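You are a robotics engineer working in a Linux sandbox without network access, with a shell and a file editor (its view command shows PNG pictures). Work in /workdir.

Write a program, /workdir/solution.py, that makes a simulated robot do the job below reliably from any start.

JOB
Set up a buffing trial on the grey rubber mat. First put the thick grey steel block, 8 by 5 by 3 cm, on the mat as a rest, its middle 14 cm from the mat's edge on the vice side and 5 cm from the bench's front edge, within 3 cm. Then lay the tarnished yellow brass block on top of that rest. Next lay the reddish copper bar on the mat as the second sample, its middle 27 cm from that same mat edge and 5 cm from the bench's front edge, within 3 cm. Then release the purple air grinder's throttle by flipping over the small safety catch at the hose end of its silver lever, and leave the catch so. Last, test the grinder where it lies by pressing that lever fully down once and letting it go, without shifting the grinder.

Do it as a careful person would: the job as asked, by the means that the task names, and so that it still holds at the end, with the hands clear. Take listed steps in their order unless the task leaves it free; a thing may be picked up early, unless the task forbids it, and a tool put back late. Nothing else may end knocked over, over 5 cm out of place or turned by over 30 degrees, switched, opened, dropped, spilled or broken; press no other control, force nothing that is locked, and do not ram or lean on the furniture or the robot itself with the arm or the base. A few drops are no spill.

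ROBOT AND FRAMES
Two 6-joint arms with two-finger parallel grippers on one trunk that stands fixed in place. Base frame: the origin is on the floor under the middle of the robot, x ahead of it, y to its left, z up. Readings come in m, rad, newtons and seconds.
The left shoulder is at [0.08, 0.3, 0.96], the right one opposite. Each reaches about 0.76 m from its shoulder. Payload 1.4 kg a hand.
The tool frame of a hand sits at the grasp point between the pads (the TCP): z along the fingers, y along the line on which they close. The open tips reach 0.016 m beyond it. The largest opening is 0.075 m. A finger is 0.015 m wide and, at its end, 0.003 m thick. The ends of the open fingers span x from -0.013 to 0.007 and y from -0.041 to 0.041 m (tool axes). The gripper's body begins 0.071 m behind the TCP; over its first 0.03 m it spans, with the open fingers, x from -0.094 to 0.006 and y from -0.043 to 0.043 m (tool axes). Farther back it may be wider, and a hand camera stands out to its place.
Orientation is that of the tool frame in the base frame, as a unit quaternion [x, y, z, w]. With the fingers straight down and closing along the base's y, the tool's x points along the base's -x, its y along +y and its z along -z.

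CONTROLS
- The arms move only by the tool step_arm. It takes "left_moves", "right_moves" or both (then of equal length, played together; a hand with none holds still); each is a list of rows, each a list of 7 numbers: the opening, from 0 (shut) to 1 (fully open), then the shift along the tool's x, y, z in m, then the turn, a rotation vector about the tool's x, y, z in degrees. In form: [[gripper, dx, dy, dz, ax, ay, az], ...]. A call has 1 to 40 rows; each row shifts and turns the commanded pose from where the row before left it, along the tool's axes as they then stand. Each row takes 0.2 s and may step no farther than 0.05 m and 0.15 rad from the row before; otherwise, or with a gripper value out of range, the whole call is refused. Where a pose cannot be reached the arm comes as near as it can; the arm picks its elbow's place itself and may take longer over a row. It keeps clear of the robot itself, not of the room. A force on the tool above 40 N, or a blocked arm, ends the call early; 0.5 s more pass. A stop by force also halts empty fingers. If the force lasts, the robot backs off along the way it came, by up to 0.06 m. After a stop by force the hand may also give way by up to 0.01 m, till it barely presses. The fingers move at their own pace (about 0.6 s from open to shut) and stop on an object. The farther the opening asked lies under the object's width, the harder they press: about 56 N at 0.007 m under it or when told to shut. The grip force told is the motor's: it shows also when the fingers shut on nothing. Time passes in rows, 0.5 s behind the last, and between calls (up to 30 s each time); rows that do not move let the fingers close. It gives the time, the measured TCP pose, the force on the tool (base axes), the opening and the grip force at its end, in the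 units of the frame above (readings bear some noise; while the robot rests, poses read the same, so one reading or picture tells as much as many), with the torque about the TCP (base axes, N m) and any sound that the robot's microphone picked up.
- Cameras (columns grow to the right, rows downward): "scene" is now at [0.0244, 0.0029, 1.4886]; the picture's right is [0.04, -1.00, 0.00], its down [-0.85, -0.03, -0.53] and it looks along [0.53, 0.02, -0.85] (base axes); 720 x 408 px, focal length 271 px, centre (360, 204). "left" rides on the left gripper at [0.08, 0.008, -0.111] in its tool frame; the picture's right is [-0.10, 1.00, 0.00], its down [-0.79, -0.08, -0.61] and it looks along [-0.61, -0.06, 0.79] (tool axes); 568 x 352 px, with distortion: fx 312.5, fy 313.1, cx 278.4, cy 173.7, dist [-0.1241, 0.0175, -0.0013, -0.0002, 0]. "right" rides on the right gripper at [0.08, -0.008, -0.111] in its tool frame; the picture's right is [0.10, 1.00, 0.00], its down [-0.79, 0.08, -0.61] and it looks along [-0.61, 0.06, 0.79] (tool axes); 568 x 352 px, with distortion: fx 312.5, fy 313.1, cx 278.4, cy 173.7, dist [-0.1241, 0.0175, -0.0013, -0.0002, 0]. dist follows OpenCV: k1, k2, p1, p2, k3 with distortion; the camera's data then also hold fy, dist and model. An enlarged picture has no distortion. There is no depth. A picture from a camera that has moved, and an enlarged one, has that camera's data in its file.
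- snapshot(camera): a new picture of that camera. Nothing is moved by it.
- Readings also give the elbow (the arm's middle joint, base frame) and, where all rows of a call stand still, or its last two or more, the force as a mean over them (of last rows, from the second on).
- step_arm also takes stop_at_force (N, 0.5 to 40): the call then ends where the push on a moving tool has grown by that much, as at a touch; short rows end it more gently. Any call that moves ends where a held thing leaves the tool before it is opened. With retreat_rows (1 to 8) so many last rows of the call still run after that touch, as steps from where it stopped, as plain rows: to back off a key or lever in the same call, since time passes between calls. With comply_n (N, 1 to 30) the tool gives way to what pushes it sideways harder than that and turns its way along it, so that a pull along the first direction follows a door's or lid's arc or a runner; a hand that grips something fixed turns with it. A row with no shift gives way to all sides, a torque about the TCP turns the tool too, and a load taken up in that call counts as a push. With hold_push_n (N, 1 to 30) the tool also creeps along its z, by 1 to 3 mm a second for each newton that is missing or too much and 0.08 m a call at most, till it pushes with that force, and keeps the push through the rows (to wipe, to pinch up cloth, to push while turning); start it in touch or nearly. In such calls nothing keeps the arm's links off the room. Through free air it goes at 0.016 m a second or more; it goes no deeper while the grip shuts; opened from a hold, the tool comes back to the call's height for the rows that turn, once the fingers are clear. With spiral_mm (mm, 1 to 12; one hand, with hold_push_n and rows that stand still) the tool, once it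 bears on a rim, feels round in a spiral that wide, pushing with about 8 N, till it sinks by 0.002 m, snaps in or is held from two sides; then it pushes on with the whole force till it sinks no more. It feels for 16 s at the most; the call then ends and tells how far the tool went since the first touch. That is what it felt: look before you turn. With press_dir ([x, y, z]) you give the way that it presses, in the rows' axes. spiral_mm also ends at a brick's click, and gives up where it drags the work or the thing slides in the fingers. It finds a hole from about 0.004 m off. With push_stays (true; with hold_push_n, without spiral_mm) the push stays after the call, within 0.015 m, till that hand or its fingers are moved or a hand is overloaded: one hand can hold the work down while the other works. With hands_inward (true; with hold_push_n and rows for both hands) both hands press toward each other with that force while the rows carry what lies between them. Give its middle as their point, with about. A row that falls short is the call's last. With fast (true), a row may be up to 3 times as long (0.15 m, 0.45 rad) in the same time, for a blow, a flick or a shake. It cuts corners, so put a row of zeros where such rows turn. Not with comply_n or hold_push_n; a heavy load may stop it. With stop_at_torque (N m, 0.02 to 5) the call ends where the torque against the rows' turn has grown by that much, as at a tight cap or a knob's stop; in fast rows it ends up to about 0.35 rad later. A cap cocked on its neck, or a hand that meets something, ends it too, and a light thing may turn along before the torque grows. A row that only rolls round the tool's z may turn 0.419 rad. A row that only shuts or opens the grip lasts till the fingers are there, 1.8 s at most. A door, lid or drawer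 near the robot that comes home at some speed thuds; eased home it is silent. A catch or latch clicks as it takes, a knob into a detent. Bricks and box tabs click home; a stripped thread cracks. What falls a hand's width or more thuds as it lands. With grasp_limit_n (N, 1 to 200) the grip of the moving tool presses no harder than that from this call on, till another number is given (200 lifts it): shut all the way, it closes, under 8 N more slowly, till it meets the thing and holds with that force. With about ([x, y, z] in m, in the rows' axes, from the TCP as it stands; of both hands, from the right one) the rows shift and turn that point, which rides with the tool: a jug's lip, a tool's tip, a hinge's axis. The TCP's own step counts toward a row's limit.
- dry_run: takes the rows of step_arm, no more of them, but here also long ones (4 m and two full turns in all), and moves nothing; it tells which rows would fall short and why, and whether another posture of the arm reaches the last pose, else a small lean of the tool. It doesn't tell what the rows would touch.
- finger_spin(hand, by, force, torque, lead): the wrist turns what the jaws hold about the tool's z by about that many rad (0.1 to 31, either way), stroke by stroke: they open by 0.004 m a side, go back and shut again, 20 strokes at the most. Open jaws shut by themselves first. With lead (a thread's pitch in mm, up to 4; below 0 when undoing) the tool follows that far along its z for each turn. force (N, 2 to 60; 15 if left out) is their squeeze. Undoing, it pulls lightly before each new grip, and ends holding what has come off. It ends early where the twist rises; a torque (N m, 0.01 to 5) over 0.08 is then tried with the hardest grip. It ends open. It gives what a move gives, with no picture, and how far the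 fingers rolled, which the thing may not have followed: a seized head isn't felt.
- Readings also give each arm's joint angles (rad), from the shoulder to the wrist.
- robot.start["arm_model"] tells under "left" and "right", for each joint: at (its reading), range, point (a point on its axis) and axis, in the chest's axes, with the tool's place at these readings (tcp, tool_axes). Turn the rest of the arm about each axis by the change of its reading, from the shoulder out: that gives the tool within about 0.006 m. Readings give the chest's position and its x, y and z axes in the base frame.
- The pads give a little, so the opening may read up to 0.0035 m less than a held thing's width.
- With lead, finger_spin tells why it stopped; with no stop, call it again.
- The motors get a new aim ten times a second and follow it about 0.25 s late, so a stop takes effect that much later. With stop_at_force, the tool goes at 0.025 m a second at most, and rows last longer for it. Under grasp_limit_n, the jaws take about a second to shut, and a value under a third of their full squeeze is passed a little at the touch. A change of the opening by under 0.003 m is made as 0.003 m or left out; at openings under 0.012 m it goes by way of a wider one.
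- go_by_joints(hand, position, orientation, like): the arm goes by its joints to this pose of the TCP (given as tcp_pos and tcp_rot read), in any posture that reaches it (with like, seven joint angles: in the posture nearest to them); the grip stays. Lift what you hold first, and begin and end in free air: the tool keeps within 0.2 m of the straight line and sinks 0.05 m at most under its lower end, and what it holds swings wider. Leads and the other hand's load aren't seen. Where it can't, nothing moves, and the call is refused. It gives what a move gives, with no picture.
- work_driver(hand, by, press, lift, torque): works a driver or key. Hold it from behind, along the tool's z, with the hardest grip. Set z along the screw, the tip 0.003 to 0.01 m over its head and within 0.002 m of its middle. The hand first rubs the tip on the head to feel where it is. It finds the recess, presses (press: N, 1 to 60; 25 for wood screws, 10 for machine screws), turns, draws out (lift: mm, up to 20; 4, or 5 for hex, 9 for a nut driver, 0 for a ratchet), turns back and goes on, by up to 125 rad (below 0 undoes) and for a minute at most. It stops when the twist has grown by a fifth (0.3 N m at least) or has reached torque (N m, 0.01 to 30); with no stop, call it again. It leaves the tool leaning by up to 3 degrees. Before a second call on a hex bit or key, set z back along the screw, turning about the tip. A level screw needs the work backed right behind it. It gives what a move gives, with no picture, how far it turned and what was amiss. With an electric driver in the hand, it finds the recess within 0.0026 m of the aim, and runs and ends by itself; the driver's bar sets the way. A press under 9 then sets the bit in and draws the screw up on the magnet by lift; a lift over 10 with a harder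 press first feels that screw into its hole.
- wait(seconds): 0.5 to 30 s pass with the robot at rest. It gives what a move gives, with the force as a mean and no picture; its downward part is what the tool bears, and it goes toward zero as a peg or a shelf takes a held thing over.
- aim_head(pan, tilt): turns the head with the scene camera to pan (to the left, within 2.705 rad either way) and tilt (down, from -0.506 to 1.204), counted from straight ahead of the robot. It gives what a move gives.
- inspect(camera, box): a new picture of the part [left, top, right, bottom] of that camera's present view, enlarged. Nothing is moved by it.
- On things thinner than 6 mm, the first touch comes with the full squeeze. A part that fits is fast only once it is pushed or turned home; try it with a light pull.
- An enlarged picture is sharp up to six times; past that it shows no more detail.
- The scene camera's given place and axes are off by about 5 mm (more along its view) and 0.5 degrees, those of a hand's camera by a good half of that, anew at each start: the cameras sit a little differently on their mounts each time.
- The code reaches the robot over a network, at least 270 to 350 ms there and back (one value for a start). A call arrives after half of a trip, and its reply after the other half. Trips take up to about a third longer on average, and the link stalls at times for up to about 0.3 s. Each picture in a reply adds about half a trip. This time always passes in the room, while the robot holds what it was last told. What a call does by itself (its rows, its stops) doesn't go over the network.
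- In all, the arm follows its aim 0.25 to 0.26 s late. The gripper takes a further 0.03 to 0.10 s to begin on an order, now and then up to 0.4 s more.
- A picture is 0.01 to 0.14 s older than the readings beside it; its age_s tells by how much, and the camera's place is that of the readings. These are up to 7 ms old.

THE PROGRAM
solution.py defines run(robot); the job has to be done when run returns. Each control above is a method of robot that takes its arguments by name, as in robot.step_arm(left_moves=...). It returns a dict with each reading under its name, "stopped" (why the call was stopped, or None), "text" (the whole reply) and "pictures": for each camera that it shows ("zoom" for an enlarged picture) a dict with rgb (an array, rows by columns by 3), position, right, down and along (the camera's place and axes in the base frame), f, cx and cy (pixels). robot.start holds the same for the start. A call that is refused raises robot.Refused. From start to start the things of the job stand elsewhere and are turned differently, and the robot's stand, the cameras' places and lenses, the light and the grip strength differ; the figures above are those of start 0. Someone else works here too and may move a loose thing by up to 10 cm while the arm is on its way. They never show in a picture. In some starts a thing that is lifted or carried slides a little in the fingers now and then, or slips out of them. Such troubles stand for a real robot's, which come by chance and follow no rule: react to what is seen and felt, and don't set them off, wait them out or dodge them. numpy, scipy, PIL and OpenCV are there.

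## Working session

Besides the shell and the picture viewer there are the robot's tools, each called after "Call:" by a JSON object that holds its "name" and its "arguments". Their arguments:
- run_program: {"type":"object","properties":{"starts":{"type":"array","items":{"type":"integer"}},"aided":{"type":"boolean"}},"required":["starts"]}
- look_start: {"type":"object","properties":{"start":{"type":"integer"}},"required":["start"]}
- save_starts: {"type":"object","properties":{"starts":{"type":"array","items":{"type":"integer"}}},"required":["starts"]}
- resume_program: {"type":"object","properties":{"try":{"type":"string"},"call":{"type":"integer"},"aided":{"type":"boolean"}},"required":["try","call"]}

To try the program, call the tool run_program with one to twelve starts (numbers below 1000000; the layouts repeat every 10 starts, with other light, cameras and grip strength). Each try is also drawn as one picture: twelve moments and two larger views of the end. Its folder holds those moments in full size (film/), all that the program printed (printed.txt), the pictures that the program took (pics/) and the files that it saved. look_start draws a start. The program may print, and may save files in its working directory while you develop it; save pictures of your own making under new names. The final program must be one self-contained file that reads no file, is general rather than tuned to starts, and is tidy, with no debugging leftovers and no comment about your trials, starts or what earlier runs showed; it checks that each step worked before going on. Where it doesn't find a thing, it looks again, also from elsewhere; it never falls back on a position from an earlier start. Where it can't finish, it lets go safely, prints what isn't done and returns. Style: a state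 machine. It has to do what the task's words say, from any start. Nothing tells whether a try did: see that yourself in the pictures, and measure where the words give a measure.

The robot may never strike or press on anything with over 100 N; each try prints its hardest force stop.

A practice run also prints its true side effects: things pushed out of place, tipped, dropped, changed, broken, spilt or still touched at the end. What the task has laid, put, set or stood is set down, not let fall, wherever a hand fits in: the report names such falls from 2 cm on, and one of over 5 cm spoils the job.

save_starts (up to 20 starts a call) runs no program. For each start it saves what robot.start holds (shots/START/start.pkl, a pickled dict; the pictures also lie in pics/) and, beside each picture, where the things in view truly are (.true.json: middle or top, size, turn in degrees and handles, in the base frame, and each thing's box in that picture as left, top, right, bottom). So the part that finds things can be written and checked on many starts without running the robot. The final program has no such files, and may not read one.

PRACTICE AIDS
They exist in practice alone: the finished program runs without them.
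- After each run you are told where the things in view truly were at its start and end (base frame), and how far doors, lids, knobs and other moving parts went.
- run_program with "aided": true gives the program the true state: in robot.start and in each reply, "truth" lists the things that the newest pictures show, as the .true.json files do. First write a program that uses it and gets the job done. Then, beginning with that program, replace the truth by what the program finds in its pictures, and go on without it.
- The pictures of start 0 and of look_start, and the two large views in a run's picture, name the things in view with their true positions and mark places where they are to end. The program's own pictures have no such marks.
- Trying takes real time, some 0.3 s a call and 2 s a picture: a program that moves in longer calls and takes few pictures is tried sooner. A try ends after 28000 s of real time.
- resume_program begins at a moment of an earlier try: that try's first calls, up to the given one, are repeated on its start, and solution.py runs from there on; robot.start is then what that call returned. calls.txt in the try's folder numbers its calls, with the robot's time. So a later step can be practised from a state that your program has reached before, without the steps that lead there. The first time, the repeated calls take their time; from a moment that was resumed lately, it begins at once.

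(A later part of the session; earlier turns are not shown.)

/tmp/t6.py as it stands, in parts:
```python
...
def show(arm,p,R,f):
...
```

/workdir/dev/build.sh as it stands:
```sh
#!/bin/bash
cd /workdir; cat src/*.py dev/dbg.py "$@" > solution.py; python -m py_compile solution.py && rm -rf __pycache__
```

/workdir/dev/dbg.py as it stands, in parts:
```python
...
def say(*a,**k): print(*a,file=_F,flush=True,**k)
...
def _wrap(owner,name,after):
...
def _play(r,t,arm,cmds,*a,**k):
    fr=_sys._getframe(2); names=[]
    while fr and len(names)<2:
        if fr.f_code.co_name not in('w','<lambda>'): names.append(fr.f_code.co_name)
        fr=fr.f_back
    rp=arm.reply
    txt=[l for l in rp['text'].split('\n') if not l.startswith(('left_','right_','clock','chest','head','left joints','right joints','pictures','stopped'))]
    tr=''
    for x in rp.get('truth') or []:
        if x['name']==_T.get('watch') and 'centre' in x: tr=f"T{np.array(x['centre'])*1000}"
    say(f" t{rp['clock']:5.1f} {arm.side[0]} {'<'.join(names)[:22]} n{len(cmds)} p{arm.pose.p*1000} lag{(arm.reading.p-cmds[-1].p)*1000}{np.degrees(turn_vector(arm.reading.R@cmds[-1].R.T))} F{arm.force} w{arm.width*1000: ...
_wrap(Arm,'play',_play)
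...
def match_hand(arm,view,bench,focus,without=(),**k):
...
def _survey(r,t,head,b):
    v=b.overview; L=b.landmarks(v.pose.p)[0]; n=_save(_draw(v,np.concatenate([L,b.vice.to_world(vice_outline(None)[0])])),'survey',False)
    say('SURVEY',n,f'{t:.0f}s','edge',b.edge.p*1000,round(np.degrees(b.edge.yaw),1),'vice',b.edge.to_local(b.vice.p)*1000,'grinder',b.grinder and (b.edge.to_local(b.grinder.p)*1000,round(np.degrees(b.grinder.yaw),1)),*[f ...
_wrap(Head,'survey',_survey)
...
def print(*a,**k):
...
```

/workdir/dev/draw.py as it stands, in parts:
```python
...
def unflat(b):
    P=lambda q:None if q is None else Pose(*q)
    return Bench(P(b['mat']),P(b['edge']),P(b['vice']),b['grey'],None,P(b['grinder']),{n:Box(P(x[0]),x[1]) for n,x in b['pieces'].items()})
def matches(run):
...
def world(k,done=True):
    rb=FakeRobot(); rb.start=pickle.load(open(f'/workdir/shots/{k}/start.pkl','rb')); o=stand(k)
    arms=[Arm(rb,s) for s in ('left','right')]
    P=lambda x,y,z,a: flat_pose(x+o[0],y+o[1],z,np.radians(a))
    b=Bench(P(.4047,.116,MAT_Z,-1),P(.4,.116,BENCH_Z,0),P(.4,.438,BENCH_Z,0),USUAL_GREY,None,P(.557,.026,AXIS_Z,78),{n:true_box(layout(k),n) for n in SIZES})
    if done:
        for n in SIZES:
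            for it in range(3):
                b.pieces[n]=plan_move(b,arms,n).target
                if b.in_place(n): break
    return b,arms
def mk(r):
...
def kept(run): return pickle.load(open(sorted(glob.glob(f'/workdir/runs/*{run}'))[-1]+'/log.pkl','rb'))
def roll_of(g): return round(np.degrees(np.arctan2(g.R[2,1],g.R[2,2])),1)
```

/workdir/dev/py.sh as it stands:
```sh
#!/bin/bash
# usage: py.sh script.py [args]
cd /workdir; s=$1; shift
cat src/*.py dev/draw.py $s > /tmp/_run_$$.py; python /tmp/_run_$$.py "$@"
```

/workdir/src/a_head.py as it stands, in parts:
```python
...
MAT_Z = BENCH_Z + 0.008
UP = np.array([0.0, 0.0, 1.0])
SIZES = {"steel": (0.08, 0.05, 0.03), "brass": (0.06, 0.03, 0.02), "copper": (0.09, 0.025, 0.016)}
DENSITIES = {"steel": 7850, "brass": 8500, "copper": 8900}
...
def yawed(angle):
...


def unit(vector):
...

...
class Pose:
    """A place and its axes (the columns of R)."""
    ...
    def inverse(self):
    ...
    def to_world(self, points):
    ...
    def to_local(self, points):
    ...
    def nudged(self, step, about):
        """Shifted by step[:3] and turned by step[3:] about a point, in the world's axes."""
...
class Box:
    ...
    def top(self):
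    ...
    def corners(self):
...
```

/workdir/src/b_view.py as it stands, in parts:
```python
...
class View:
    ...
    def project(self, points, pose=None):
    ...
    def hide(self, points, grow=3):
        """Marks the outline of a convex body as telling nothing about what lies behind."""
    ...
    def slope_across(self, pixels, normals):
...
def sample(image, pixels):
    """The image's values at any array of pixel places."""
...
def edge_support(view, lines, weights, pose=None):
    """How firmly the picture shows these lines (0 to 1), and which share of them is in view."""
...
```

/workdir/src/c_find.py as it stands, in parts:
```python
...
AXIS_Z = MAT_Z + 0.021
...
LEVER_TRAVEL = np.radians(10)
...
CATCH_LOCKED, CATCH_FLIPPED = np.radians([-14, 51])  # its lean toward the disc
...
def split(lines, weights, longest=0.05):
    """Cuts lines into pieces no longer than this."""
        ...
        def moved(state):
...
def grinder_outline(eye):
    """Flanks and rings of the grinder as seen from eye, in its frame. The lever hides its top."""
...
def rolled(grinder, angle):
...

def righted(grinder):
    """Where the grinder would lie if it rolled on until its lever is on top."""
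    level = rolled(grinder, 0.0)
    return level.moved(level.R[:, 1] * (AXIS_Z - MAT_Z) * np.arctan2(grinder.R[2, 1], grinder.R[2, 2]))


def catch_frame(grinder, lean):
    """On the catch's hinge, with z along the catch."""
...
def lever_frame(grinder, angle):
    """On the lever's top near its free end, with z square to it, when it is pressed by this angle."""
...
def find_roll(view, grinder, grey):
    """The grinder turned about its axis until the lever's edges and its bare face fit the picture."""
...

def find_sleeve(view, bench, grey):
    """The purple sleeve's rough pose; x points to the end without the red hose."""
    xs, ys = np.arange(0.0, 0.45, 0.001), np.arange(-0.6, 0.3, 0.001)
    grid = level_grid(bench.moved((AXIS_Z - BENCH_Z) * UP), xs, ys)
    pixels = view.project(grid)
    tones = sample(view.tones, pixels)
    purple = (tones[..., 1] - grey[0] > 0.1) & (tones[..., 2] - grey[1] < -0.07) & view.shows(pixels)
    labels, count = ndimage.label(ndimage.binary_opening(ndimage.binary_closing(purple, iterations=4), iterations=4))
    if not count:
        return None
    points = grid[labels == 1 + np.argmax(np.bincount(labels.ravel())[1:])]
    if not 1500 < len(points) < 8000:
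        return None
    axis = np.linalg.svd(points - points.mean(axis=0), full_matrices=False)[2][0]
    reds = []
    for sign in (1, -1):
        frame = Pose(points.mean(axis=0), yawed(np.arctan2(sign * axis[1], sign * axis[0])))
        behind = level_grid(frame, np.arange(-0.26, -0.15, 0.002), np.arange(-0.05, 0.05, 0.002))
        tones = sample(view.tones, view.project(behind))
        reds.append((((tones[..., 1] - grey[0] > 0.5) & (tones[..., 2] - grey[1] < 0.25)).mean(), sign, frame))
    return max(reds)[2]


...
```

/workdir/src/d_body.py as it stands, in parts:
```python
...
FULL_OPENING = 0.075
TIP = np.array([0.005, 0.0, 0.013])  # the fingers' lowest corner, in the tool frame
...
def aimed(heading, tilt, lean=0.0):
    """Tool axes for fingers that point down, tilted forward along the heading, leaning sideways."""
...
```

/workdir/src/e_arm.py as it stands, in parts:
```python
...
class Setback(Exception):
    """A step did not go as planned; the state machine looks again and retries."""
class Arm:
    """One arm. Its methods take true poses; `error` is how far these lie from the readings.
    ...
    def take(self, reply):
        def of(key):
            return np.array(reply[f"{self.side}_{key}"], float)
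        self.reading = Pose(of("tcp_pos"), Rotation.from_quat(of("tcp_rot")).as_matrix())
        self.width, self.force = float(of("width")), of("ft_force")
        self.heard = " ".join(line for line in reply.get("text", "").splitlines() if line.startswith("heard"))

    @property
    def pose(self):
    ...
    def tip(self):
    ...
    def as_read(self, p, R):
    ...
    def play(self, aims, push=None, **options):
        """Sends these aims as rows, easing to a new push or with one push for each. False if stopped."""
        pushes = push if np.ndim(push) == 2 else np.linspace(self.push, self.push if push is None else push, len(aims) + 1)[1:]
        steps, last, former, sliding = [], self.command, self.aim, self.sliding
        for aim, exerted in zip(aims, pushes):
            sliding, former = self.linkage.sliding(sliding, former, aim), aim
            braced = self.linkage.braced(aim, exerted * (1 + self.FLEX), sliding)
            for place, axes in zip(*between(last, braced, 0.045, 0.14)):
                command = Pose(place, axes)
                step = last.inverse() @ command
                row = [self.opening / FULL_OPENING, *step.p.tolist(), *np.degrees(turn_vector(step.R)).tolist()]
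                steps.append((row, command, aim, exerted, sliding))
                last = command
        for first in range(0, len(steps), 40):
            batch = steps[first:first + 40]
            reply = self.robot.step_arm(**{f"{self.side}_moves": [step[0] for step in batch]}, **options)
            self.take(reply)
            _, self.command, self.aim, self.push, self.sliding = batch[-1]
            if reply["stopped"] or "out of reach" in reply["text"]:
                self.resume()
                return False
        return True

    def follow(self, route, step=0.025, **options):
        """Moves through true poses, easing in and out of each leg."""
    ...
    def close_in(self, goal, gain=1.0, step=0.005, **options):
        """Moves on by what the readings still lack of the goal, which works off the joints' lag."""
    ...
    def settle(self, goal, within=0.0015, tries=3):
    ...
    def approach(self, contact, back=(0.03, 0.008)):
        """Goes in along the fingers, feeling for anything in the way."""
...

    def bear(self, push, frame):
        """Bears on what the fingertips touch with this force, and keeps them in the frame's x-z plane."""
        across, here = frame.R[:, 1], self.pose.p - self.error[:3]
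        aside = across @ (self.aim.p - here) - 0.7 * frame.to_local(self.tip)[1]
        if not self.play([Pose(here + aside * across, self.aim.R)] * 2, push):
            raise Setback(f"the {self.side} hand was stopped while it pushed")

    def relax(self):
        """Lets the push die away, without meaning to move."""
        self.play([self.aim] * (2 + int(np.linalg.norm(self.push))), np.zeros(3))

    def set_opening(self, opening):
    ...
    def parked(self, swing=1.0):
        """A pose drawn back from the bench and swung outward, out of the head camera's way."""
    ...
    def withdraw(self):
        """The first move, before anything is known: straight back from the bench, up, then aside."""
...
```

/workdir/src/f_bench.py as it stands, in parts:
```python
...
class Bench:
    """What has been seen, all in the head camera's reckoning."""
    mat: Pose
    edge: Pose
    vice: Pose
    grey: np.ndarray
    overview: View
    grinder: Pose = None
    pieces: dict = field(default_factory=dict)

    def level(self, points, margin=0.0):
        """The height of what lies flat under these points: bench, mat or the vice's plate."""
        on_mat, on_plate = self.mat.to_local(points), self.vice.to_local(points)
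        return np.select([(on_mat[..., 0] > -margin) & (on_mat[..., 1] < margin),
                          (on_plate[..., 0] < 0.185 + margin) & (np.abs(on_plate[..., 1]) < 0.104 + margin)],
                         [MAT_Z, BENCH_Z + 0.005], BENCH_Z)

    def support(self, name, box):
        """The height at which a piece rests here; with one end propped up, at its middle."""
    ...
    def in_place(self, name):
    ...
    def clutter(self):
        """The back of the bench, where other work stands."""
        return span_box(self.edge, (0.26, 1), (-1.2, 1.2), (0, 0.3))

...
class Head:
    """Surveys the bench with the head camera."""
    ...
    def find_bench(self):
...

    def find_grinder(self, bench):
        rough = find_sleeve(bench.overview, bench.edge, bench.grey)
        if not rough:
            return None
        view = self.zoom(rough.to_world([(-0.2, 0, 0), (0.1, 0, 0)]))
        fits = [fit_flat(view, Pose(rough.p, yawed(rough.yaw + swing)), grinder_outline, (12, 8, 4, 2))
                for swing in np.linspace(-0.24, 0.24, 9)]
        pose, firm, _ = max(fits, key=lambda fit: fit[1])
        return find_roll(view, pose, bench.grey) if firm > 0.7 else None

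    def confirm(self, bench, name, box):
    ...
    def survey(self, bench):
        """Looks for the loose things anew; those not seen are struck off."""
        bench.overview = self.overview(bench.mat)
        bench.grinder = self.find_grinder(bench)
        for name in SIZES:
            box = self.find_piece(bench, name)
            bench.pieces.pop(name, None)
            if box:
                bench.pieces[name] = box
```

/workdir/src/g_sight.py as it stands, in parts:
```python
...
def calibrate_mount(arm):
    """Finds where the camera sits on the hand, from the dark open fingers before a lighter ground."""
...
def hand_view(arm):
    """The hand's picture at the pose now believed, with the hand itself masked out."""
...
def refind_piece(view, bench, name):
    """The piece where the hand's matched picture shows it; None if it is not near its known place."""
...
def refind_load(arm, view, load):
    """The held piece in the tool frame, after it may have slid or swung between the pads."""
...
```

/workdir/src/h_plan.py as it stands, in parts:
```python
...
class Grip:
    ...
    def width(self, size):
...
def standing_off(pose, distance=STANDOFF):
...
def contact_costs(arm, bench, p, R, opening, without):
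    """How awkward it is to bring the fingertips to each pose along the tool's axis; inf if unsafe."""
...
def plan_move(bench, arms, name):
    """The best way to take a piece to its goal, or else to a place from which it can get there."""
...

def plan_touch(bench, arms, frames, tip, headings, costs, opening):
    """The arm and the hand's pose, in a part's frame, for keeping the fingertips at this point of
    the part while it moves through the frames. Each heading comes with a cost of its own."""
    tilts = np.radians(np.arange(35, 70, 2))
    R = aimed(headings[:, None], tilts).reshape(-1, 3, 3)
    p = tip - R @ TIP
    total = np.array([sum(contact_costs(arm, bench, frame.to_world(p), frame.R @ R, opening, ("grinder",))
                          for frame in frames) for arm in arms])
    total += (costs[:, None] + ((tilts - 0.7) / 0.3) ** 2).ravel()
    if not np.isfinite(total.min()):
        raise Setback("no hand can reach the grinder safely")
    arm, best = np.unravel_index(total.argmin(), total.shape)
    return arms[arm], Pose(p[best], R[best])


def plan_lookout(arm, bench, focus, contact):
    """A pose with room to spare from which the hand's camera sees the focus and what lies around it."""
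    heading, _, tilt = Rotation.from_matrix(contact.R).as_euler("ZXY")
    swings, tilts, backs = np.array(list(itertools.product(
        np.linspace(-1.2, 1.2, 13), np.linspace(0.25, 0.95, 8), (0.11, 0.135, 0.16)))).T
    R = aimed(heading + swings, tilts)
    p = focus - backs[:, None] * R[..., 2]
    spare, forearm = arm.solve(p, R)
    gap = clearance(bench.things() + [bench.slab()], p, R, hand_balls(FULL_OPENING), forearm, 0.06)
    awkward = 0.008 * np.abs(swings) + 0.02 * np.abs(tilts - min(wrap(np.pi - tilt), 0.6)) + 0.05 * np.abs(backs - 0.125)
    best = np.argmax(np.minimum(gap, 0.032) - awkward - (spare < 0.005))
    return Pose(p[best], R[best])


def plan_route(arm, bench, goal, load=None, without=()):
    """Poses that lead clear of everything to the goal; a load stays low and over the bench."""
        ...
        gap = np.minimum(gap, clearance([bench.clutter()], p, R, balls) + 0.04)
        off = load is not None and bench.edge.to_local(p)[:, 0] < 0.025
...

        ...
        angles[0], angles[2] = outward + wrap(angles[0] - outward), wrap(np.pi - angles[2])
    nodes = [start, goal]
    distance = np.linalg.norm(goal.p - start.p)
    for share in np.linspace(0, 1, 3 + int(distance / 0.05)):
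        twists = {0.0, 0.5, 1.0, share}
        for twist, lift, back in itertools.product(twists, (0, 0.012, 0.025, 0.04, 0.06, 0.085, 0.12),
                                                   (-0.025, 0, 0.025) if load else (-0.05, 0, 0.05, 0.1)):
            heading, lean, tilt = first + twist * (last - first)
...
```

View /tmp/a.png

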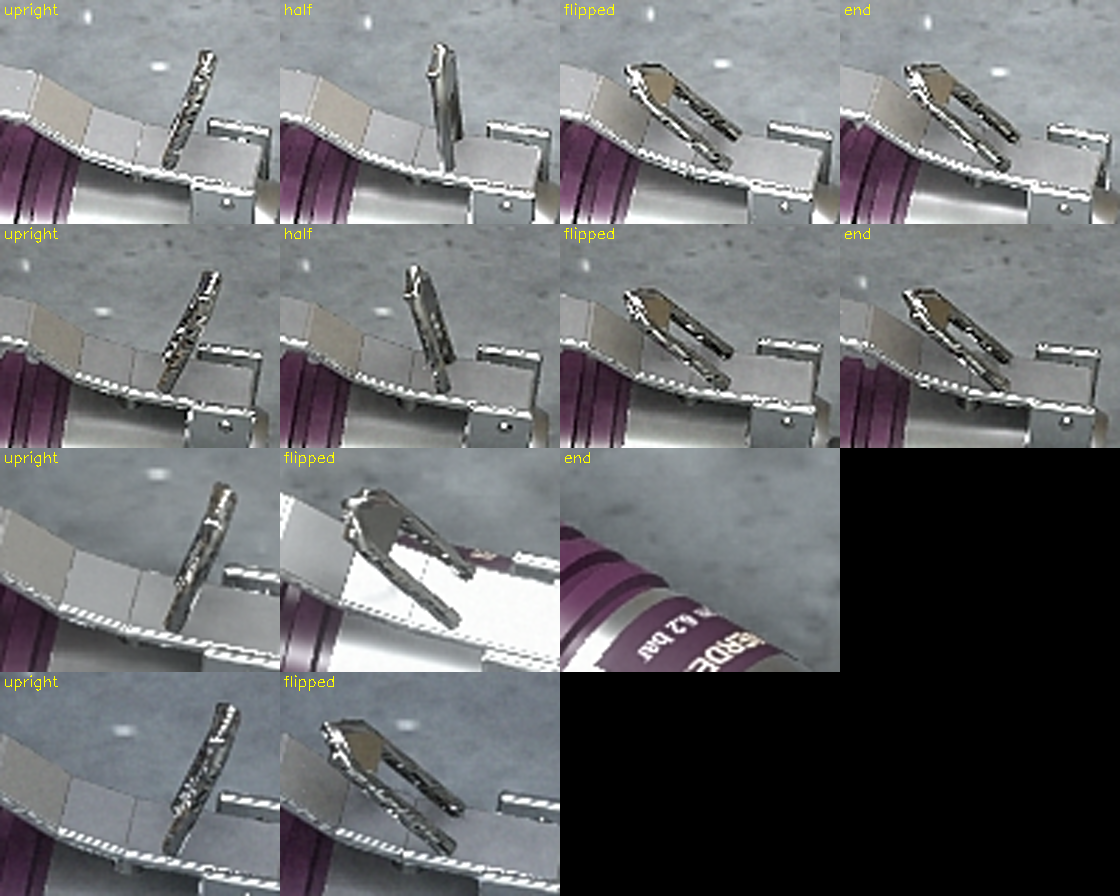

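```bash
cd /workdir; cat > /tmp/k.py <<'E'
def find_lean(view, grinder, dbg=False):
    """The catch's lean: where its two wire legs show as dark streaks."""
    legs = np.linspace([(0, -0.0045, 0.003), (0, 0.0045, 0.003)], [(0, -0.004, 0.021), (0, 0.004, 0.021)], 14)
    leans, shifts = np.radians(np.arange(-24, 62, 1.0)), np.arange(-0.003, 0.0031, 0.0005)
    scores = np.zeros((len(leans), len(shifts)))
    for i, lean in enumerate(leans):
        frame = catch_frame(grinder, lean)
        points = frame.to_world(legs) + shifts[:, None, None, None] * grinder.R[:, 0]
        pixels = view.project(points)
        way = unit(pixels[0, -1] - pixels[0, 0])
        normal = way[:, ::-1] * (-1, 1)
        scale = view.f / view.pose.to_local(frame.p)[2]
        light = view.tones[..., 0]
        mid = sample(light, pixels)
        a, b = (sample(light, pixels + s * 0.0025 * scale * normal) for s in (-1, 1))
        sl = np.mean([np.linalg.norm(view.slope_across(pixels + o * 0.001 * scale * normal, normal), axis=-1) for o in (-1.2,-0.6,0,0.6,1.2)],axis=0)
        dark = np.clip((a + b) / 2 - mid, -0.1, 0.3).mean(axis=(1, 2))
        scores[i] = dark if MODE==0 else np.sqrt(sl).mean(axis=(1,2)) if MODE==1 else dark+np.sqrt(sl).mean(axis=(1,2))
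    scores=ndimage.gaussian_filter(scores*(1-0.05*(shifts/0.003)**2),1)
    i,j=np.unravel_index(scores.argmax(),scores.shape)
    far=np.abs(leans-leans[i])>0.4
    return round(np.degrees(leans[i])),round(shifts[j]*1000,1),round(scores.max(),2),round(scores[far].max(),2)
for run in sorted(glob.glob('/workdir/runs/0[12]*/log.pkl')):
    run=run.split('/')[-2]
    for tag,r in kept(run):
        if isinstance(r,dict) and 'bench' in r and tag!='match':
            v=mk(r); g=unflat(r['bench']).grinder
            out=[]
            for MODE in (0,1,2): out.append(tuple(map(float,find_lean(v,g))))
            print(run,tag,roll_of(g),*out)
E
dev/py.sh /tmp/k.py
```

```text
011_start2 upright 0.0 (-8.0, -1.0, 0.21, 0.05) (-13.0, 0.5, 0.29, 0.18) (-10.0, -0.5, 0.5, 0.21)
013_start2 upright 0.0 (-9.0, -1.0, 0.22, 0.03) (-11.0, 0.0, 0.31, 0.19) (-9.0, -1.0, 0.52, 0.21)
013_start2 flipped 0.0 (56.0, 0.0, 0.02, 0.01) (61.0, 0.5, 0.1, 0.1) (57.0, 0.0, 0.12, 0.11)
015_start2 upright 0.0 (-9.0, -1.0, 0.22, 0.05) (-11.0, -0.5, 0.31, 0.18) (-10.0, -0.5, 0.53, 0.22)
016_start2 upright 0.0 (-7.0, -1.0, 0.24, 0.05) (-11.0, 0.0, 0.33, 0.2) (-9.0, -0.5, 0.56, 0.24)
018_start2 upright 0.0 (-10.0, -0.5, 0.21, 0.04) (-11.0, 0.0, 0.3, 0.17) (-10.0, -0.5, 0.51, 0.21)
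018_start2 flipped 0.0 (36.0, -3.0, 0.02, 0.01) (61.0, 3.0, 0.13, 0.1) (61.0, 3.0, 0.11, 0.11)
019_start2 upright -1.5 (-9.0, -0.5, 0.23, 0.04) (-12.0, 0.5, 0.3, 0.19) (-11.0, 0.0, 0.52, 0.23)
019_start2 half -1.2 (2.0, 0.5, 0.2, 0.07) (7.0, 0.0, 0.33, 0.25) (5.0, 0.0, 0.52, 0.31)
019_start2 flipped -1.5 (53.0, 0.0, 0.18, 0.05) (47.0, 0.5, 0.33, 0.24) (51.0, 0.5, 0.5, 0.27)
019_start2 end 0.8 (54.0, 0.5, 0.17, 0.05) (48.0, 0.5, 0.32, 0.24) (53.0, 0.5, 0.48, 0.28)
019_start5 upright 0.5 (-7.0, -0.5, 0.22, 0.04) (-13.0, 1.0, 0.31, 0.24) (-7.0, -0.5, 0.53, 0.24)
019_start5 half 0.0 (22.0, 0.0, 0.17, 0.07) (25.0, -0.5, 0.31, 0.26) (24.0, -0.5, 0.48, 0.34)
019_start5 flipped -3.0 (58.0, -1.5, 0.2, 0.06) (49.0, 0.0, 0.32, 0.24) (55.0, -0.5, 0.51, 0.31)
019_start5 end 2.2 (55.0, 0.0, 0.2, 0.06) (49.0, 0.5, 0.33, 0.24) (55.0, 0.0, 0.51, 0.32)
021_start20 upright -0.8 (-7.0, -1.0, 0.17, 0.07) (-16.0, 1.0, 0.32, 0.23) (-9.0, -0.5, 0.48, 0.23)
021_start20 flipped -12.5 (44.0, -1.5, 0.26, 0.13) (38.0, 0.0, 0.31, 0.27) (42.0, -1.0, 0.57, 0.37)
021_start20 end 8.5 (-22.0, 0.5, 0.02, 0.02) (61.0, 0.0, 0.18, 0.13) (61.0, -1.5, 0.19, 0.15)
021_start21 upright -1.0 (-6.0, -1.0, 0.16, 0.04) (-12.0, 0.0, 0.29, 0.2) (-8.0, -0.5, 0.45, 0.2)
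021_start23 upright 0.5 (-6.0, -1.0, 0.19, 0.03) (-12.0, 0.5, 0.33, 0.22) (-8.0, -0.5, 0.5, 0.22)
021_start23 flipped -0.2 (52.0, 1.0, 0.19, 0.05) (48.0, 1.0, 0.31, 0.24) (47.0, 0.5, 0.49, 0.28)
021_start5 upright 0.5 (-6.0, -1.0, 0.21, 0.02) (-10.0, 0.0, 0.33, 0.22) (-6.0, -1.0, 0.53, 0.19)
021_start5 flipped 0.0 (56.0, -1.0, 0.19, 0.07) (46.0, 1.0, 0.32, 0.24) (51.0, 0.5, 0.49, 0.32)
```

```bash
cd /workdir; python - <<'E'
import re
def sub(path,a,b,n=1):
    s=open(path).read(); assert s.count(a)>=1,(path,a); open(path,'w').write(s.replace(a,b,n))
sub('src/c_find.py','''def righted(grinder):
    """Where the grinder would lie if it rolled on until its lever is on top."""
    level = rolled(grinder, 0.0)
    return level.moved(level.R[:, 1] * (AXIS_Z - MAT_Z) * np.arctan2(grinder.R[2, 1], grinder.R[2, 2]))
''','''def righted(grinder, share=1.0):
    """Where the grinder would lie if it rolled this share of the way until its lever is on top."""
    roll = np.arctan2(grinder.R[2, 1], grinder.R[2, 2])
    return rolled(grinder, (1 - share) * roll).moved(yawed(grinder.yaw)[:, 1] * (AXIS_Z - MAT_Z) * share * roll)
''')
sub('src/c_find.py','''def find_sleeve(''','''def find_lean(view, grinder):
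    """The catch's lean, from the edges of its two wire legs; None if they do not show."""
    legs = np.linspace([(0, -0.0045, 0.003), (0, 0.0045, 0.003)], [(0, -0.004, 0.021), (0, 0.004, 0.021)], 14)
    leans, shifts = np.radians(np.arange(-24, 62)), np.linspace(-0.003, 0.003, 13)
    widths = np.linspace(-0.0012, 0.0012, 5) * view.f / view.pose.to_local(grinder.p)[2]
    scores = []
    for lean in leans:
        pixels = view.project(catch_frame(grinder, lean).to_world(legs) + shifts[:, None, None, None] * grinder.R[:, 0])
        normals = unit(pixels[0, -1] - pixels[0, 0])[:, ::-1] * (-1, 1)
        slopes = [np.linalg.norm(view.slope_across(pixels + width * normals, normals), axis=-1) for width in widths]
        scores.append(np.sqrt(np.mean(slopes, axis=0)).mean(axis=(1, 2)) * (1 - 0.05 * (shifts / 0.003) ** 2))
    scores = ndimage.gaussian_filter(scores, 1).max(axis=1)
    return leans[scores.argmax()] if scores.max() > 0.21 else None


def find_sleeve(''')
sub('src/f_bench.py','''    grinder: Pose = None
''','''    grinder: Pose = None
    lean: float = None
''')
sub('src/f_bench.py','(0.26, 1), (-1.2, 1.2), (0, 0.3)','(0.24, 1), (-1.2, 1.2), (0, 0.3)')
sub('src/f_bench.py','''    def find_grinder(self, bench):
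        rough = find_sleeve(bench.overview, bench.edge, bench.grey)
        if not rough:
            return None
''','''    def find_grinder(self, bench):
        """The grinder's pose and its catch's lean, or None for each."""
        rough = find_sleeve(bench.overview, bench.edge, bench.grey)
        if not rough:
            return None, None
''')
sub('src/f_bench.py','''        return find_roll(view, pose, bench.grey) if firm > 0.7 else None
''','''        if firm < 0.7:
            return None, None
        pose = find_roll(view, pose, bench.grey)
        return pose, find_lean(view, pose)
''')
sub('src/f_bench.py','bench.grinder = self.find_grinder(bench)','bench.grinder, bench.lean = self.find_grinder(bench)')
# arm
s=open('src/e_arm.py').read()
s=s[:s.index('    def bear(')]+s[s.index('    def relax('):]
s=s.replace('''            reply = self.robot.step_arm(**{f"{self.side}_moves": [step[0] for step in batch]}, **options)
''','''            try:
                reply = self.robot.step_arm(**{f"{self.side}_moves": [step[0] for step in batch]}, **options)
            except self.robot.Refused as refusal:
                raise Setback(f"a move was refused: {refusal}") from refusal
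''')
s=s.replace('''        self.heard = " ".join(line for line in reply.get("text", "").splitlines() if line.startswith("heard"))
''','''        self.clicked = any(line.startswith("heard") and "click" in line for line in reply.get("text", "").splitlines())
''').replace('''        self.width, self.force = float(of("width")), of("ft_force")''','''        self.width = float(of("width"))''')
open('src/e_arm.py','w').write(s)
sub('dev/dbg.py','F{arm.force} ','')
# plan_touch
s=open('src/h_plan.py').read()
a=s.index('def plan_touch('); b=s.index('def plan_lookout(')
s=s[:a]+'''def plan_touch(bench, arms, frames, tip, opening, heading, leeway, tilt):
    """The arm and the hand's pose, in a part's frame, for keeping the fingertips at this point of
    the part while it moves through the frames, near the heading and the tilt wished for."""
    swings, tilts = np.array(list(itertools.product(np.linspace(-2.5, 2.5, 11), np.radians(np.arange(35, 72, 2))))).T
    R = aimed(heading + leeway * swings, tilts)
    p = tip - R @ TIP
    total = np.array([sum(contact_costs(arm, bench, frame.to_world(p), frame.R @ R, opening, ("grinder",))
                          for frame in frames) for arm in arms]) + swings ** 2 + ((tilts - tilt) / 0.2) ** 2
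    if not np.isfinite(total.min()):
        raise Setback("no hand can reach the grinder safely")
    arm, best = np.unravel_index(total.argmin(), total.shape)
    return arms[arm], Pose(p[best], R[best])


'''+s[b:]
s=s.replace('''        for twist, lift, back in itertools.product(twists, (0, 0.012, 0.025, 0.04, 0.06, 0.085, 0.12),
                                                   (-0.025, 0, 0.025) if load else (-0.05, 0, 0.05, 0.1)):''','''        for twist, lift, back in itertools.product(twists, lifts, backs):''')
s=s.replace('''    nodes = [start, goal]
''','''    lifts = (0, 0.012, 0.025, 0.04, 0.06, 0.085, 0.12) if load else (0, 0.02, 0.04, 0.065, 0.095, 0.13, 0.17, 0.21)
    backs = (-0.025, 0, 0.025) if load else (-0.05, 0, 0.05, 0.1)
    nodes = [start, goal]
''')
open('src/h_plan.py','w').write(s)
E
cat > src/i_tool.py <<'E'

# ---------------------------------------------------------------- working the grinder

CATCH_HOLD = np.array([0.0, -0.002, 0.013])  # where the fingertips go, in the catch's frame


def twist_catch(arm, grinder, start, lean):
    """Turns the pinched catch about its hinge until it clicks; gives the lean reached.
    A pure twist, unlike a push, does not shove the grinder along the mat."""
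    pivot = catch_frame(grinder, 0).p + arm.reading.p - start.p
    held, done = Pose(arm.reading.p, arm.aim.R), 0.0
    for goal in CATCH_FLIPPED - lean + np.radians([-10, -5, -2, 1, 4, 7]):
        if goal > done:
            angles = np.linspace(done, goal, 2 + int((goal - done) / 0.045))[1:]
            if not arm.play([held.nudged(np.r_[0, 0, 0, angle * grinder.R[:, 1]], pivot) for angle in angles]):
                raise Setback("the hand was stopped while it turned the catch")
            done = goal
            if arm.clicked and goal > CATCH_FLIPPED - lean - 0.15:
                break
    return lean + done


def leave_catch(arm, grinder, lean):
    """Draws the slightly opened fingers out along the catch; the lower one has little room."""
    arm.set_opening(0.008)
    out = catch_frame(grinder, lean).R[:, 2]
    arm.close_in(arm.pose.moved(0.02 * out), step=0.003)
    arm.close_in(arm.pose.moved(0.015 * UP))


class Throttle:
    """One stroke of the lever. The push grows in steps while the fingertips are kept over the
    grinder's axis, since it would roll away under a push from aside."""

    TOUCH, STEP = 1.5, 1.3  # N
    LASTING = 8.1  # N; a harder push has to end within its call, or the arm counts as blocked
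    MOST = 34.0
    SPRING = 10.0  # how much the lever's force grows per rad, as a share of its preload

    def __init__(self, arm, grinder, grasp):
        self.arm, self.found, self.grasp = arm, grinder, grasp
        self.grinder = righted(grinder)
        self.offset = np.zeros(3)
        self.force = self.angle = 0.0
        self.clicked = False

    def play(self, frames, forces):
        aims = [(frame @ self.grasp).moved(self.offset) for frame in frames]
        went = self.arm.play([Pose(*self.arm.as_read(aim.p, aim.R)) for aim in aims],
                             [-force * frame.R[:, 2] for frame, force in zip(frames, forces)])
        self.clicked |= self.arm.clicked
        if not went:
            raise Setback("the hand was stopped on the lever")
        self.force = forces[-1]

    def stroke(self, angles, forces):
        self.play([lever_frame(self.grinder, angle) for angle in angles], forces)

    def touch(self):
        """Lays the fingertips on the lever, rolls it to the top and feels how high it stands."""
        shares = np.r_[0, 0, np.linspace(0, 1, 4)]
        self.play([lever_frame(righted(self.found, share), 0) for share in shares], np.r_[0.7, [self.TOUCH] * 5])
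        rest = lever_frame(self.grinder, 0)
        height = rest.to_local(self.arm.tip)[2]
        if abs(height) > 0.007:
            raise Setback("the fingertips did not meet the lever")
        self.offset = height * rest.R[:, 2]

    def needed(self):
        """The push that takes the lever to its stop, judged from how far it has yielded."""
        return min(self.MOST, 1 + 1.15 * self.force * (1 + self.SPRING * LEVER_TRAVEL) / (1 + self.SPRING * self.angle))

    def press(self):
        rest = lever_frame(self.grinder, 0).moved(self.offset)
        while self.force + self.STEP < self.LASTING:
            self.stroke([self.angle] * 2, self.force + self.STEP * np.array([0.5, 1]))
            ahead, aside, height = rest.to_local(self.arm.tip)
            if abs(aside) > 0.007:
                raise Setback("the grinder rolls away under the fingertips")
            self.angle = np.clip(-height / (0.094 + ahead), 0, LEVER_TRAVEL)
            self.offset = self.offset - 0.6 * aside * rest.R[:, 1]
        for peak in (self.needed(), min(self.MOST, 1.4 * self.needed())):
            forces = np.linspace(self.force, peak, 2 + int((peak - self.force) / 1.5))
            forces = np.r_[forces[1:], peak, peak, forces[::-1]]
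            angles = (forces / self.force * (1 + self.SPRING * self.angle) - 1) / self.SPRING
            self.stroke(np.minimum(angles, LEVER_TRAVEL), forces)
            if self.clicked:
                break

    def release(self):
        forces = np.linspace(self.force, 0, 8)
        angles = (forces / self.force * (1 + self.SPRING * self.angle) - 1) / self.SPRING
        self.stroke(np.clip(angles, 0, LEVER_TRAVEL), forces)
        self.arm.close_in(self.arm.pose.moved(0.02 * UP))
E
cat > src/j_job.py <<'E'

# ---------------------------------------------------------------- the job

class Job:
    """The state machine: each state is a method that returns the next state, or None at the end."""

    SETBACKS = 16

    def __init__(self, robot):
        self.head = Head(robot)
        self.arms = [Arm(robot, side) for side in ("left", "right")]
        self.arm = None  # the arm that is out over the bench
        self.lookout = None
        self.bench = None
        self.move = None
        self.load = None  # the held piece, in the tool frame
        self.grasp = None  # the hand's pose in the frame of the catch or the lever
        self.missing = None
        self.tested = False
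        self.setbacks = 0

    def run(self):
        state = self.begin
        while state:
            try:
                state = state()
            except Setback as setback:
                print(f"{state.__name__}: {setback}")
                self.setbacks += 1
                state = self.recover if self.setbacks <= self.SETBACKS + 3 else None
        undone = self.undone()
        print("Not done: " + ", ".join(undone) if undone else "All done.")

    def undone(self):
        """The steps that are still open, in their order."""
        bench = self.bench
        steps = {name: bench and bench.in_place(name) for name in SIZES}
        steps["catch"] = self.tested if not bench or bench.lean is None else bench.lean > CATCH_FLIPPED - 0.17
        steps["lever"] = self.tested
        return [name for name, done in steps.items() if not done]

    # -- states: looking and choosing

    def begin(self):
        for arm in self.arms:
            arm.withdraw()
            arm.set_opening(FULL_OPENING)
            calibrate_mount(arm)
        return self.survey

    def survey(self):
        self.bench = self.bench or self.head.find_bench()
        self.head.survey(self.bench)
        return self.choose

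    def choose(self):
        undone = self.undone()
        if not undone or self.setbacks >= self.SETBACKS:
            return None
        step = undone[0]
        if self.bench.lean is None or (step in SIZES and step not in self.bench.pieces):
            self.missing = "grinder" if self.bench.lean is None else step
            return self.search
        if step in SIZES:
            self.move = plan_move(self.bench, self.arms, step)
            self.arm = self.move.grip.arm
            return self.reach
        return self.pinch if step == "catch" else self.touch

    def search(self):
        raise Setback(f"the {self.missing} is not to be seen")

    # -- states: moving a piece

    def reach(self):
        move, arm = self.move, self.arm
        self.look_out(move.source.pose.p, self.pick_pose())
        self.sight_piece(move.name)
        arm.set_opening(move.grip.opening(move.source.size))
        self.travel(standing_off(self.pick_pose()))
        self.sight_piece(move.name)
        return self.grip

    def grip(self):
        move, arm = self.move, self.arm
        arm.approach(self.pick_pose())
        box = move.source = self.bench.pieces[move.name]
        level = move.grip.pose(self.bench, box)
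        arm.set_opening(0.0)
        self.load = Box(level.inverse() @ box.pose, box.size)
        self.check_hold()
        raised = level.moved(0.028 * UP)
        arm.follow([level.moved(0.006 * UP)], 0.001, push=9.81 * DENSITIES[move.name] * box.size.prod() * UP)
        arm.follow([raised], 0.008)
        arm.settle(raised, 0.004)
        self.check_hold()
        return self.carry

    def carry(self):
        move, arm = self.move, self.arm
        over = self.put_pose().moved(0.028 * UP)
        self.travel(standing_off(over, 0.04))
        self.check_hold()
        view = hand_view(arm)
        self.load = refind_load(arm, view, self.load)
        view.hide(arm.pose.to_world(self.load.corners()), 6)
        match_hand(arm, view, self.bench, move.target.pose.p, (move.name,))
        return self.lay

    def lay(self):
        arm, contact = self.arm, self.put_pose()
        over = contact.moved(0.015 * UP)
        arm.follow([over], 0.01)
        arm.settle(over, 0.002)
        self.check_hold()
        arm.close_in(contact.moved(-0.002 * UP), step=0.003)
        self.bench.pieces[self.move.name] = self.move.target
        return self.let_go

    def let_go(self):
        self.arm.relax()
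        self.load = None
        self.arm.set_opening(self.move.grip.opening(self.move.source.size))
        return self.clear

    # -- states: the grinder

    def pinch(self):
        grinder, lean = self.bench.grinder, max(self.bench.lean, CATCH_LOCKED + 0.07)
        frames = [catch_frame(grinder, angle) for angle in np.linspace(lean, CATCH_FLIPPED, 3)]
        opening = np.interp(lean, (0.1, 0.6), (0.02, 0.01))
        self.arm, self.grasp = plan_touch(self.bench, self.arms, frames, CATCH_HOLD, opening, -np.pi / 2, 0.14, 0.75)
        contact = frames[0] @ self.grasp
        self.come_over(contact, opening, 0.02 * frames[0].R[:, 2])
        self.arm.close_in(contact)
        self.steer_to(contact)
        self.arm.set_opening(0.0)
        if not 0.0005 < self.arm.width < 0.006:
            self.arm.set_opening(opening)
            raise Setback("the catch is not between the fingertips")
        self.bench.lean = lean
        return self.flip

    def flip(self):
        grinder, lean = self.bench.grinder, self.bench.lean
        try:
            lean = twist_catch(self.arm, grinder, catch_frame(grinder, lean) @ self.grasp, lean)
        finally:
            leave_catch(self.arm, grinder, lean)
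        return self.clear

    def touch(self):
        """A flat hand that points away from its shoulder is stiffest against the grinder's rolling."""
        grinder = self.bench.grinder
        frames = [lever_frame(grinder, 0), lever_frame(righted(grinder), LEVER_TRAVEL)]
        self.arm, self.grasp = plan_touch(self.bench, self.arms, frames, np.zeros(3), 0.004, -1.75, 0.22, 1.17)
        contact = frames[0] @ self.grasp
        self.come_over(contact, 0.004, 0.01 * UP)
        self.steer_to(contact.moved(0.006 * UP))
        self.arm.close_in(contact, step=0.003)
        return self.press

    def press(self):
        throttle = Throttle(self.arm, self.bench.grinder, self.grasp)
        try:
            throttle.touch()
            throttle.press()
        finally:
            self.tested = throttle.clicked
        throttle.release()
        if not self.tested:
            raise Setback("the lever did not click")
        return self.clear

    # -- states: getting clear

    def clear(self):
        arm = self.arm
        if arm.tip[2] < MAT_Z + 0.1:
            arm.follow([standing_off(arm.pose, 0.05).moved(0.012 * UP)], 0.012)
        try:
            self.travel(arm.parked())
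        except Setback:
            self.travel(self.lookout)
            self.travel(arm.parked())
        arm.matched, self.arm = False, None
        return self.survey

    def recover(self):
        """What is still held is taken back to where it lay, or failing that lowered where it is."""
        if not self.arm:
            return self.survey if self.setbacks <= self.SETBACKS else None
        if self.load and self.holds():
            if self.move.target is not self.move.source:
                self.move.target = self.move.source
                return self.carry
            held = Box(self.arm.pose @ self.load.pose, self.load.size)
            drop = held.corners()[:, 2].min() - self.bench.support(self.move.name, held)
            self.arm.close_in(self.arm.pose.moved(-drop * UP), step=0.003)
            return self.let_go
        self.arm.relax()
        if self.load:
            return self.let_go
        return self.clear

    # -- shared by the states

    def pick_pose(self):
        return self.move.grip.pose(self.bench, self.bench.pieces[self.move.name], self.move.lean)

    def put_pose(self):
        move = self.move
        pose = move.grip.pose(self.bench, move.target)
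        held = Box(pose @ self.load.pose, self.load.size)
        shift = move.target.pose.p - held.pose.p
        shift[2] = move.target.bottom - held.corners()[:, 2].min()
        return pose.moved(shift)

    def travel(self, goal):
        without = (self.move.name,) if self.load else ()
        self.arm.follow(plan_route(self.arm, self.bench, goal, self.load, without), 0.018 if self.load else 0.03)

    def look_out(self, focus, contact):
        self.lookout = plan_lookout(self.arm, self.bench, focus, contact)
        self.arm.set_opening(FULL_OPENING)
        self.travel(self.lookout)

    def sight(self, focus):
        view = hand_view(self.arm)
        if not match_hand(self.arm, view, self.bench, focus):
            raise Setback("the hand's picture does not match the bench")
        return view

    def sight_piece(self, name):
        known = self.bench.pieces[name]
        found = refind_piece(self.sight(known.pose.p), self.bench, name)
        if not found or np.linalg.norm(found.pose.p - known.pose.p) > 0.012:
            raise Setback(f"the {name} is no longer where it was")
        self.bench.pieces[name] = found

    def sight_grinder(self, focus):
        grinder, view = self.bench.grinder, self.sight(focus)
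        lines, weights = grinder_outline(grinder.to_local(view.pose.p))
        if edge_support(view, grinder.to_world(lines), weights)[0] < 0.6:
            raise Setback("the grinder is no longer where it was")

    def come_over(self, contact, opening, rise):
        """Brings the fingertips to hover over a part of the grinder."""
        grinder, arm, hover = self.bench.grinder, self.arm, contact.moved(rise)
        self.look_out(grinder.to_world((-0.03, 0.04, 0)), contact)
        self.sight_grinder(grinder.p)
        arm.set_opening(opening)
        self.travel(standing_off(hover, 0.015).moved(0.01 * UP))
        arm.close_in(hover)
        self.sight_grinder(contact.p)
        arm.settle(hover)

    def steer_to(self, goal):
        """Corrects the hand by sight until it is seen to be at the goal."""
        for _ in range(5):
            self.sight_grinder(goal.p)
            if np.linalg.norm(self.arm.pose.p - goal.p) < 0.002:
                return
            self.arm.close_in(goal, 0.8)

    def holds(self):
        return abs(self.arm.width + 0.001 - self.move.grip.width(self.load.size)) < 0.006

    def check_hold(self):
        if not self.holds():
            raise Setback(f"the {self.move.name} is not in the hand")


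def run(robot):
    Job(robot).run()
E
cat > /tmp/exp.py <<'E'
def _state(arm,g,tag=''):
    T={x['name']:x for x in arm.reply.get('truth') or []}
    txt=[l for l in arm.reply['text'].split('\n') if not l.startswith(('left_','right_','clock','chest','head','left joints','right joints','pictures','stops so'))]
    c=T.get('throttle safety catch',{}); d=T.get('air die grinder',{}).get('centre',(0,0,0)); _T.setdefault('g0',d)
    say('  ',tag,'tip',g.to_local(arm.tip)*1000,'w%.1f'%(arm.width*1000),'F%.1f'%np.linalg.norm(arm.push),'c',c.get('now'),'l',T.get('throttle lever',{}).get('now'),'g',(np.array(d)-_T['g0'])@g.R*1000,'roll',round(np.degrees(np.arcsin(c.get('axis',(0,0,0))[2]))),*txt)
def _p2(r,t,arm,*a,**k):
    fr=_sys._getframe(2); names=[]
    while fr: names.append(fr.f_code.co_name); fr=fr.f_back
    for n in ('twist_catch','leave_catch','release','press','steer_to'):
        if n in names: _state(arm,rolled(_T['job'].bench.grinder,0),n[:5]); break
_wrap(Arm,'play',_p2)
_wrap(None,'plan_touch',lambda r,t,*a: say('TOUCH',r[0].side,Rotation.from_matrix(r[1].R).as_euler('ZXY',degrees=True)))
def experiment(robot):
    job=_T['job']=Job(robot); job.SETBACKS=2; und=job.undone
    job.undone=lambda:[n for n in und() if n not in SIZES]
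    job.run()
E
sed -i "s/round(np.degrees(b.grinder.yaw),1)),/'%.0f roll %.0f lean %s'%(np.degrees(b.grinder.yaw),np.degrees(np.arcsin(b.grinder.R[2,1])),None if b.lean is None else round(np.degrees(b.lean)))),/" dev/dbg.py
sed -i "s/b\['grey'\],None,P(b\['grinder'\]),{/b['grey'],None,P(b['grinder']),None,{/; s/P(.557,.026,AXIS_Z,78),{/P(.557,.026,AXIS_Z,78),CATCH_LOCKED,{/" dev/draw.py
dev/build.sh /tmp/exp.py
```

```text
(no output)
```

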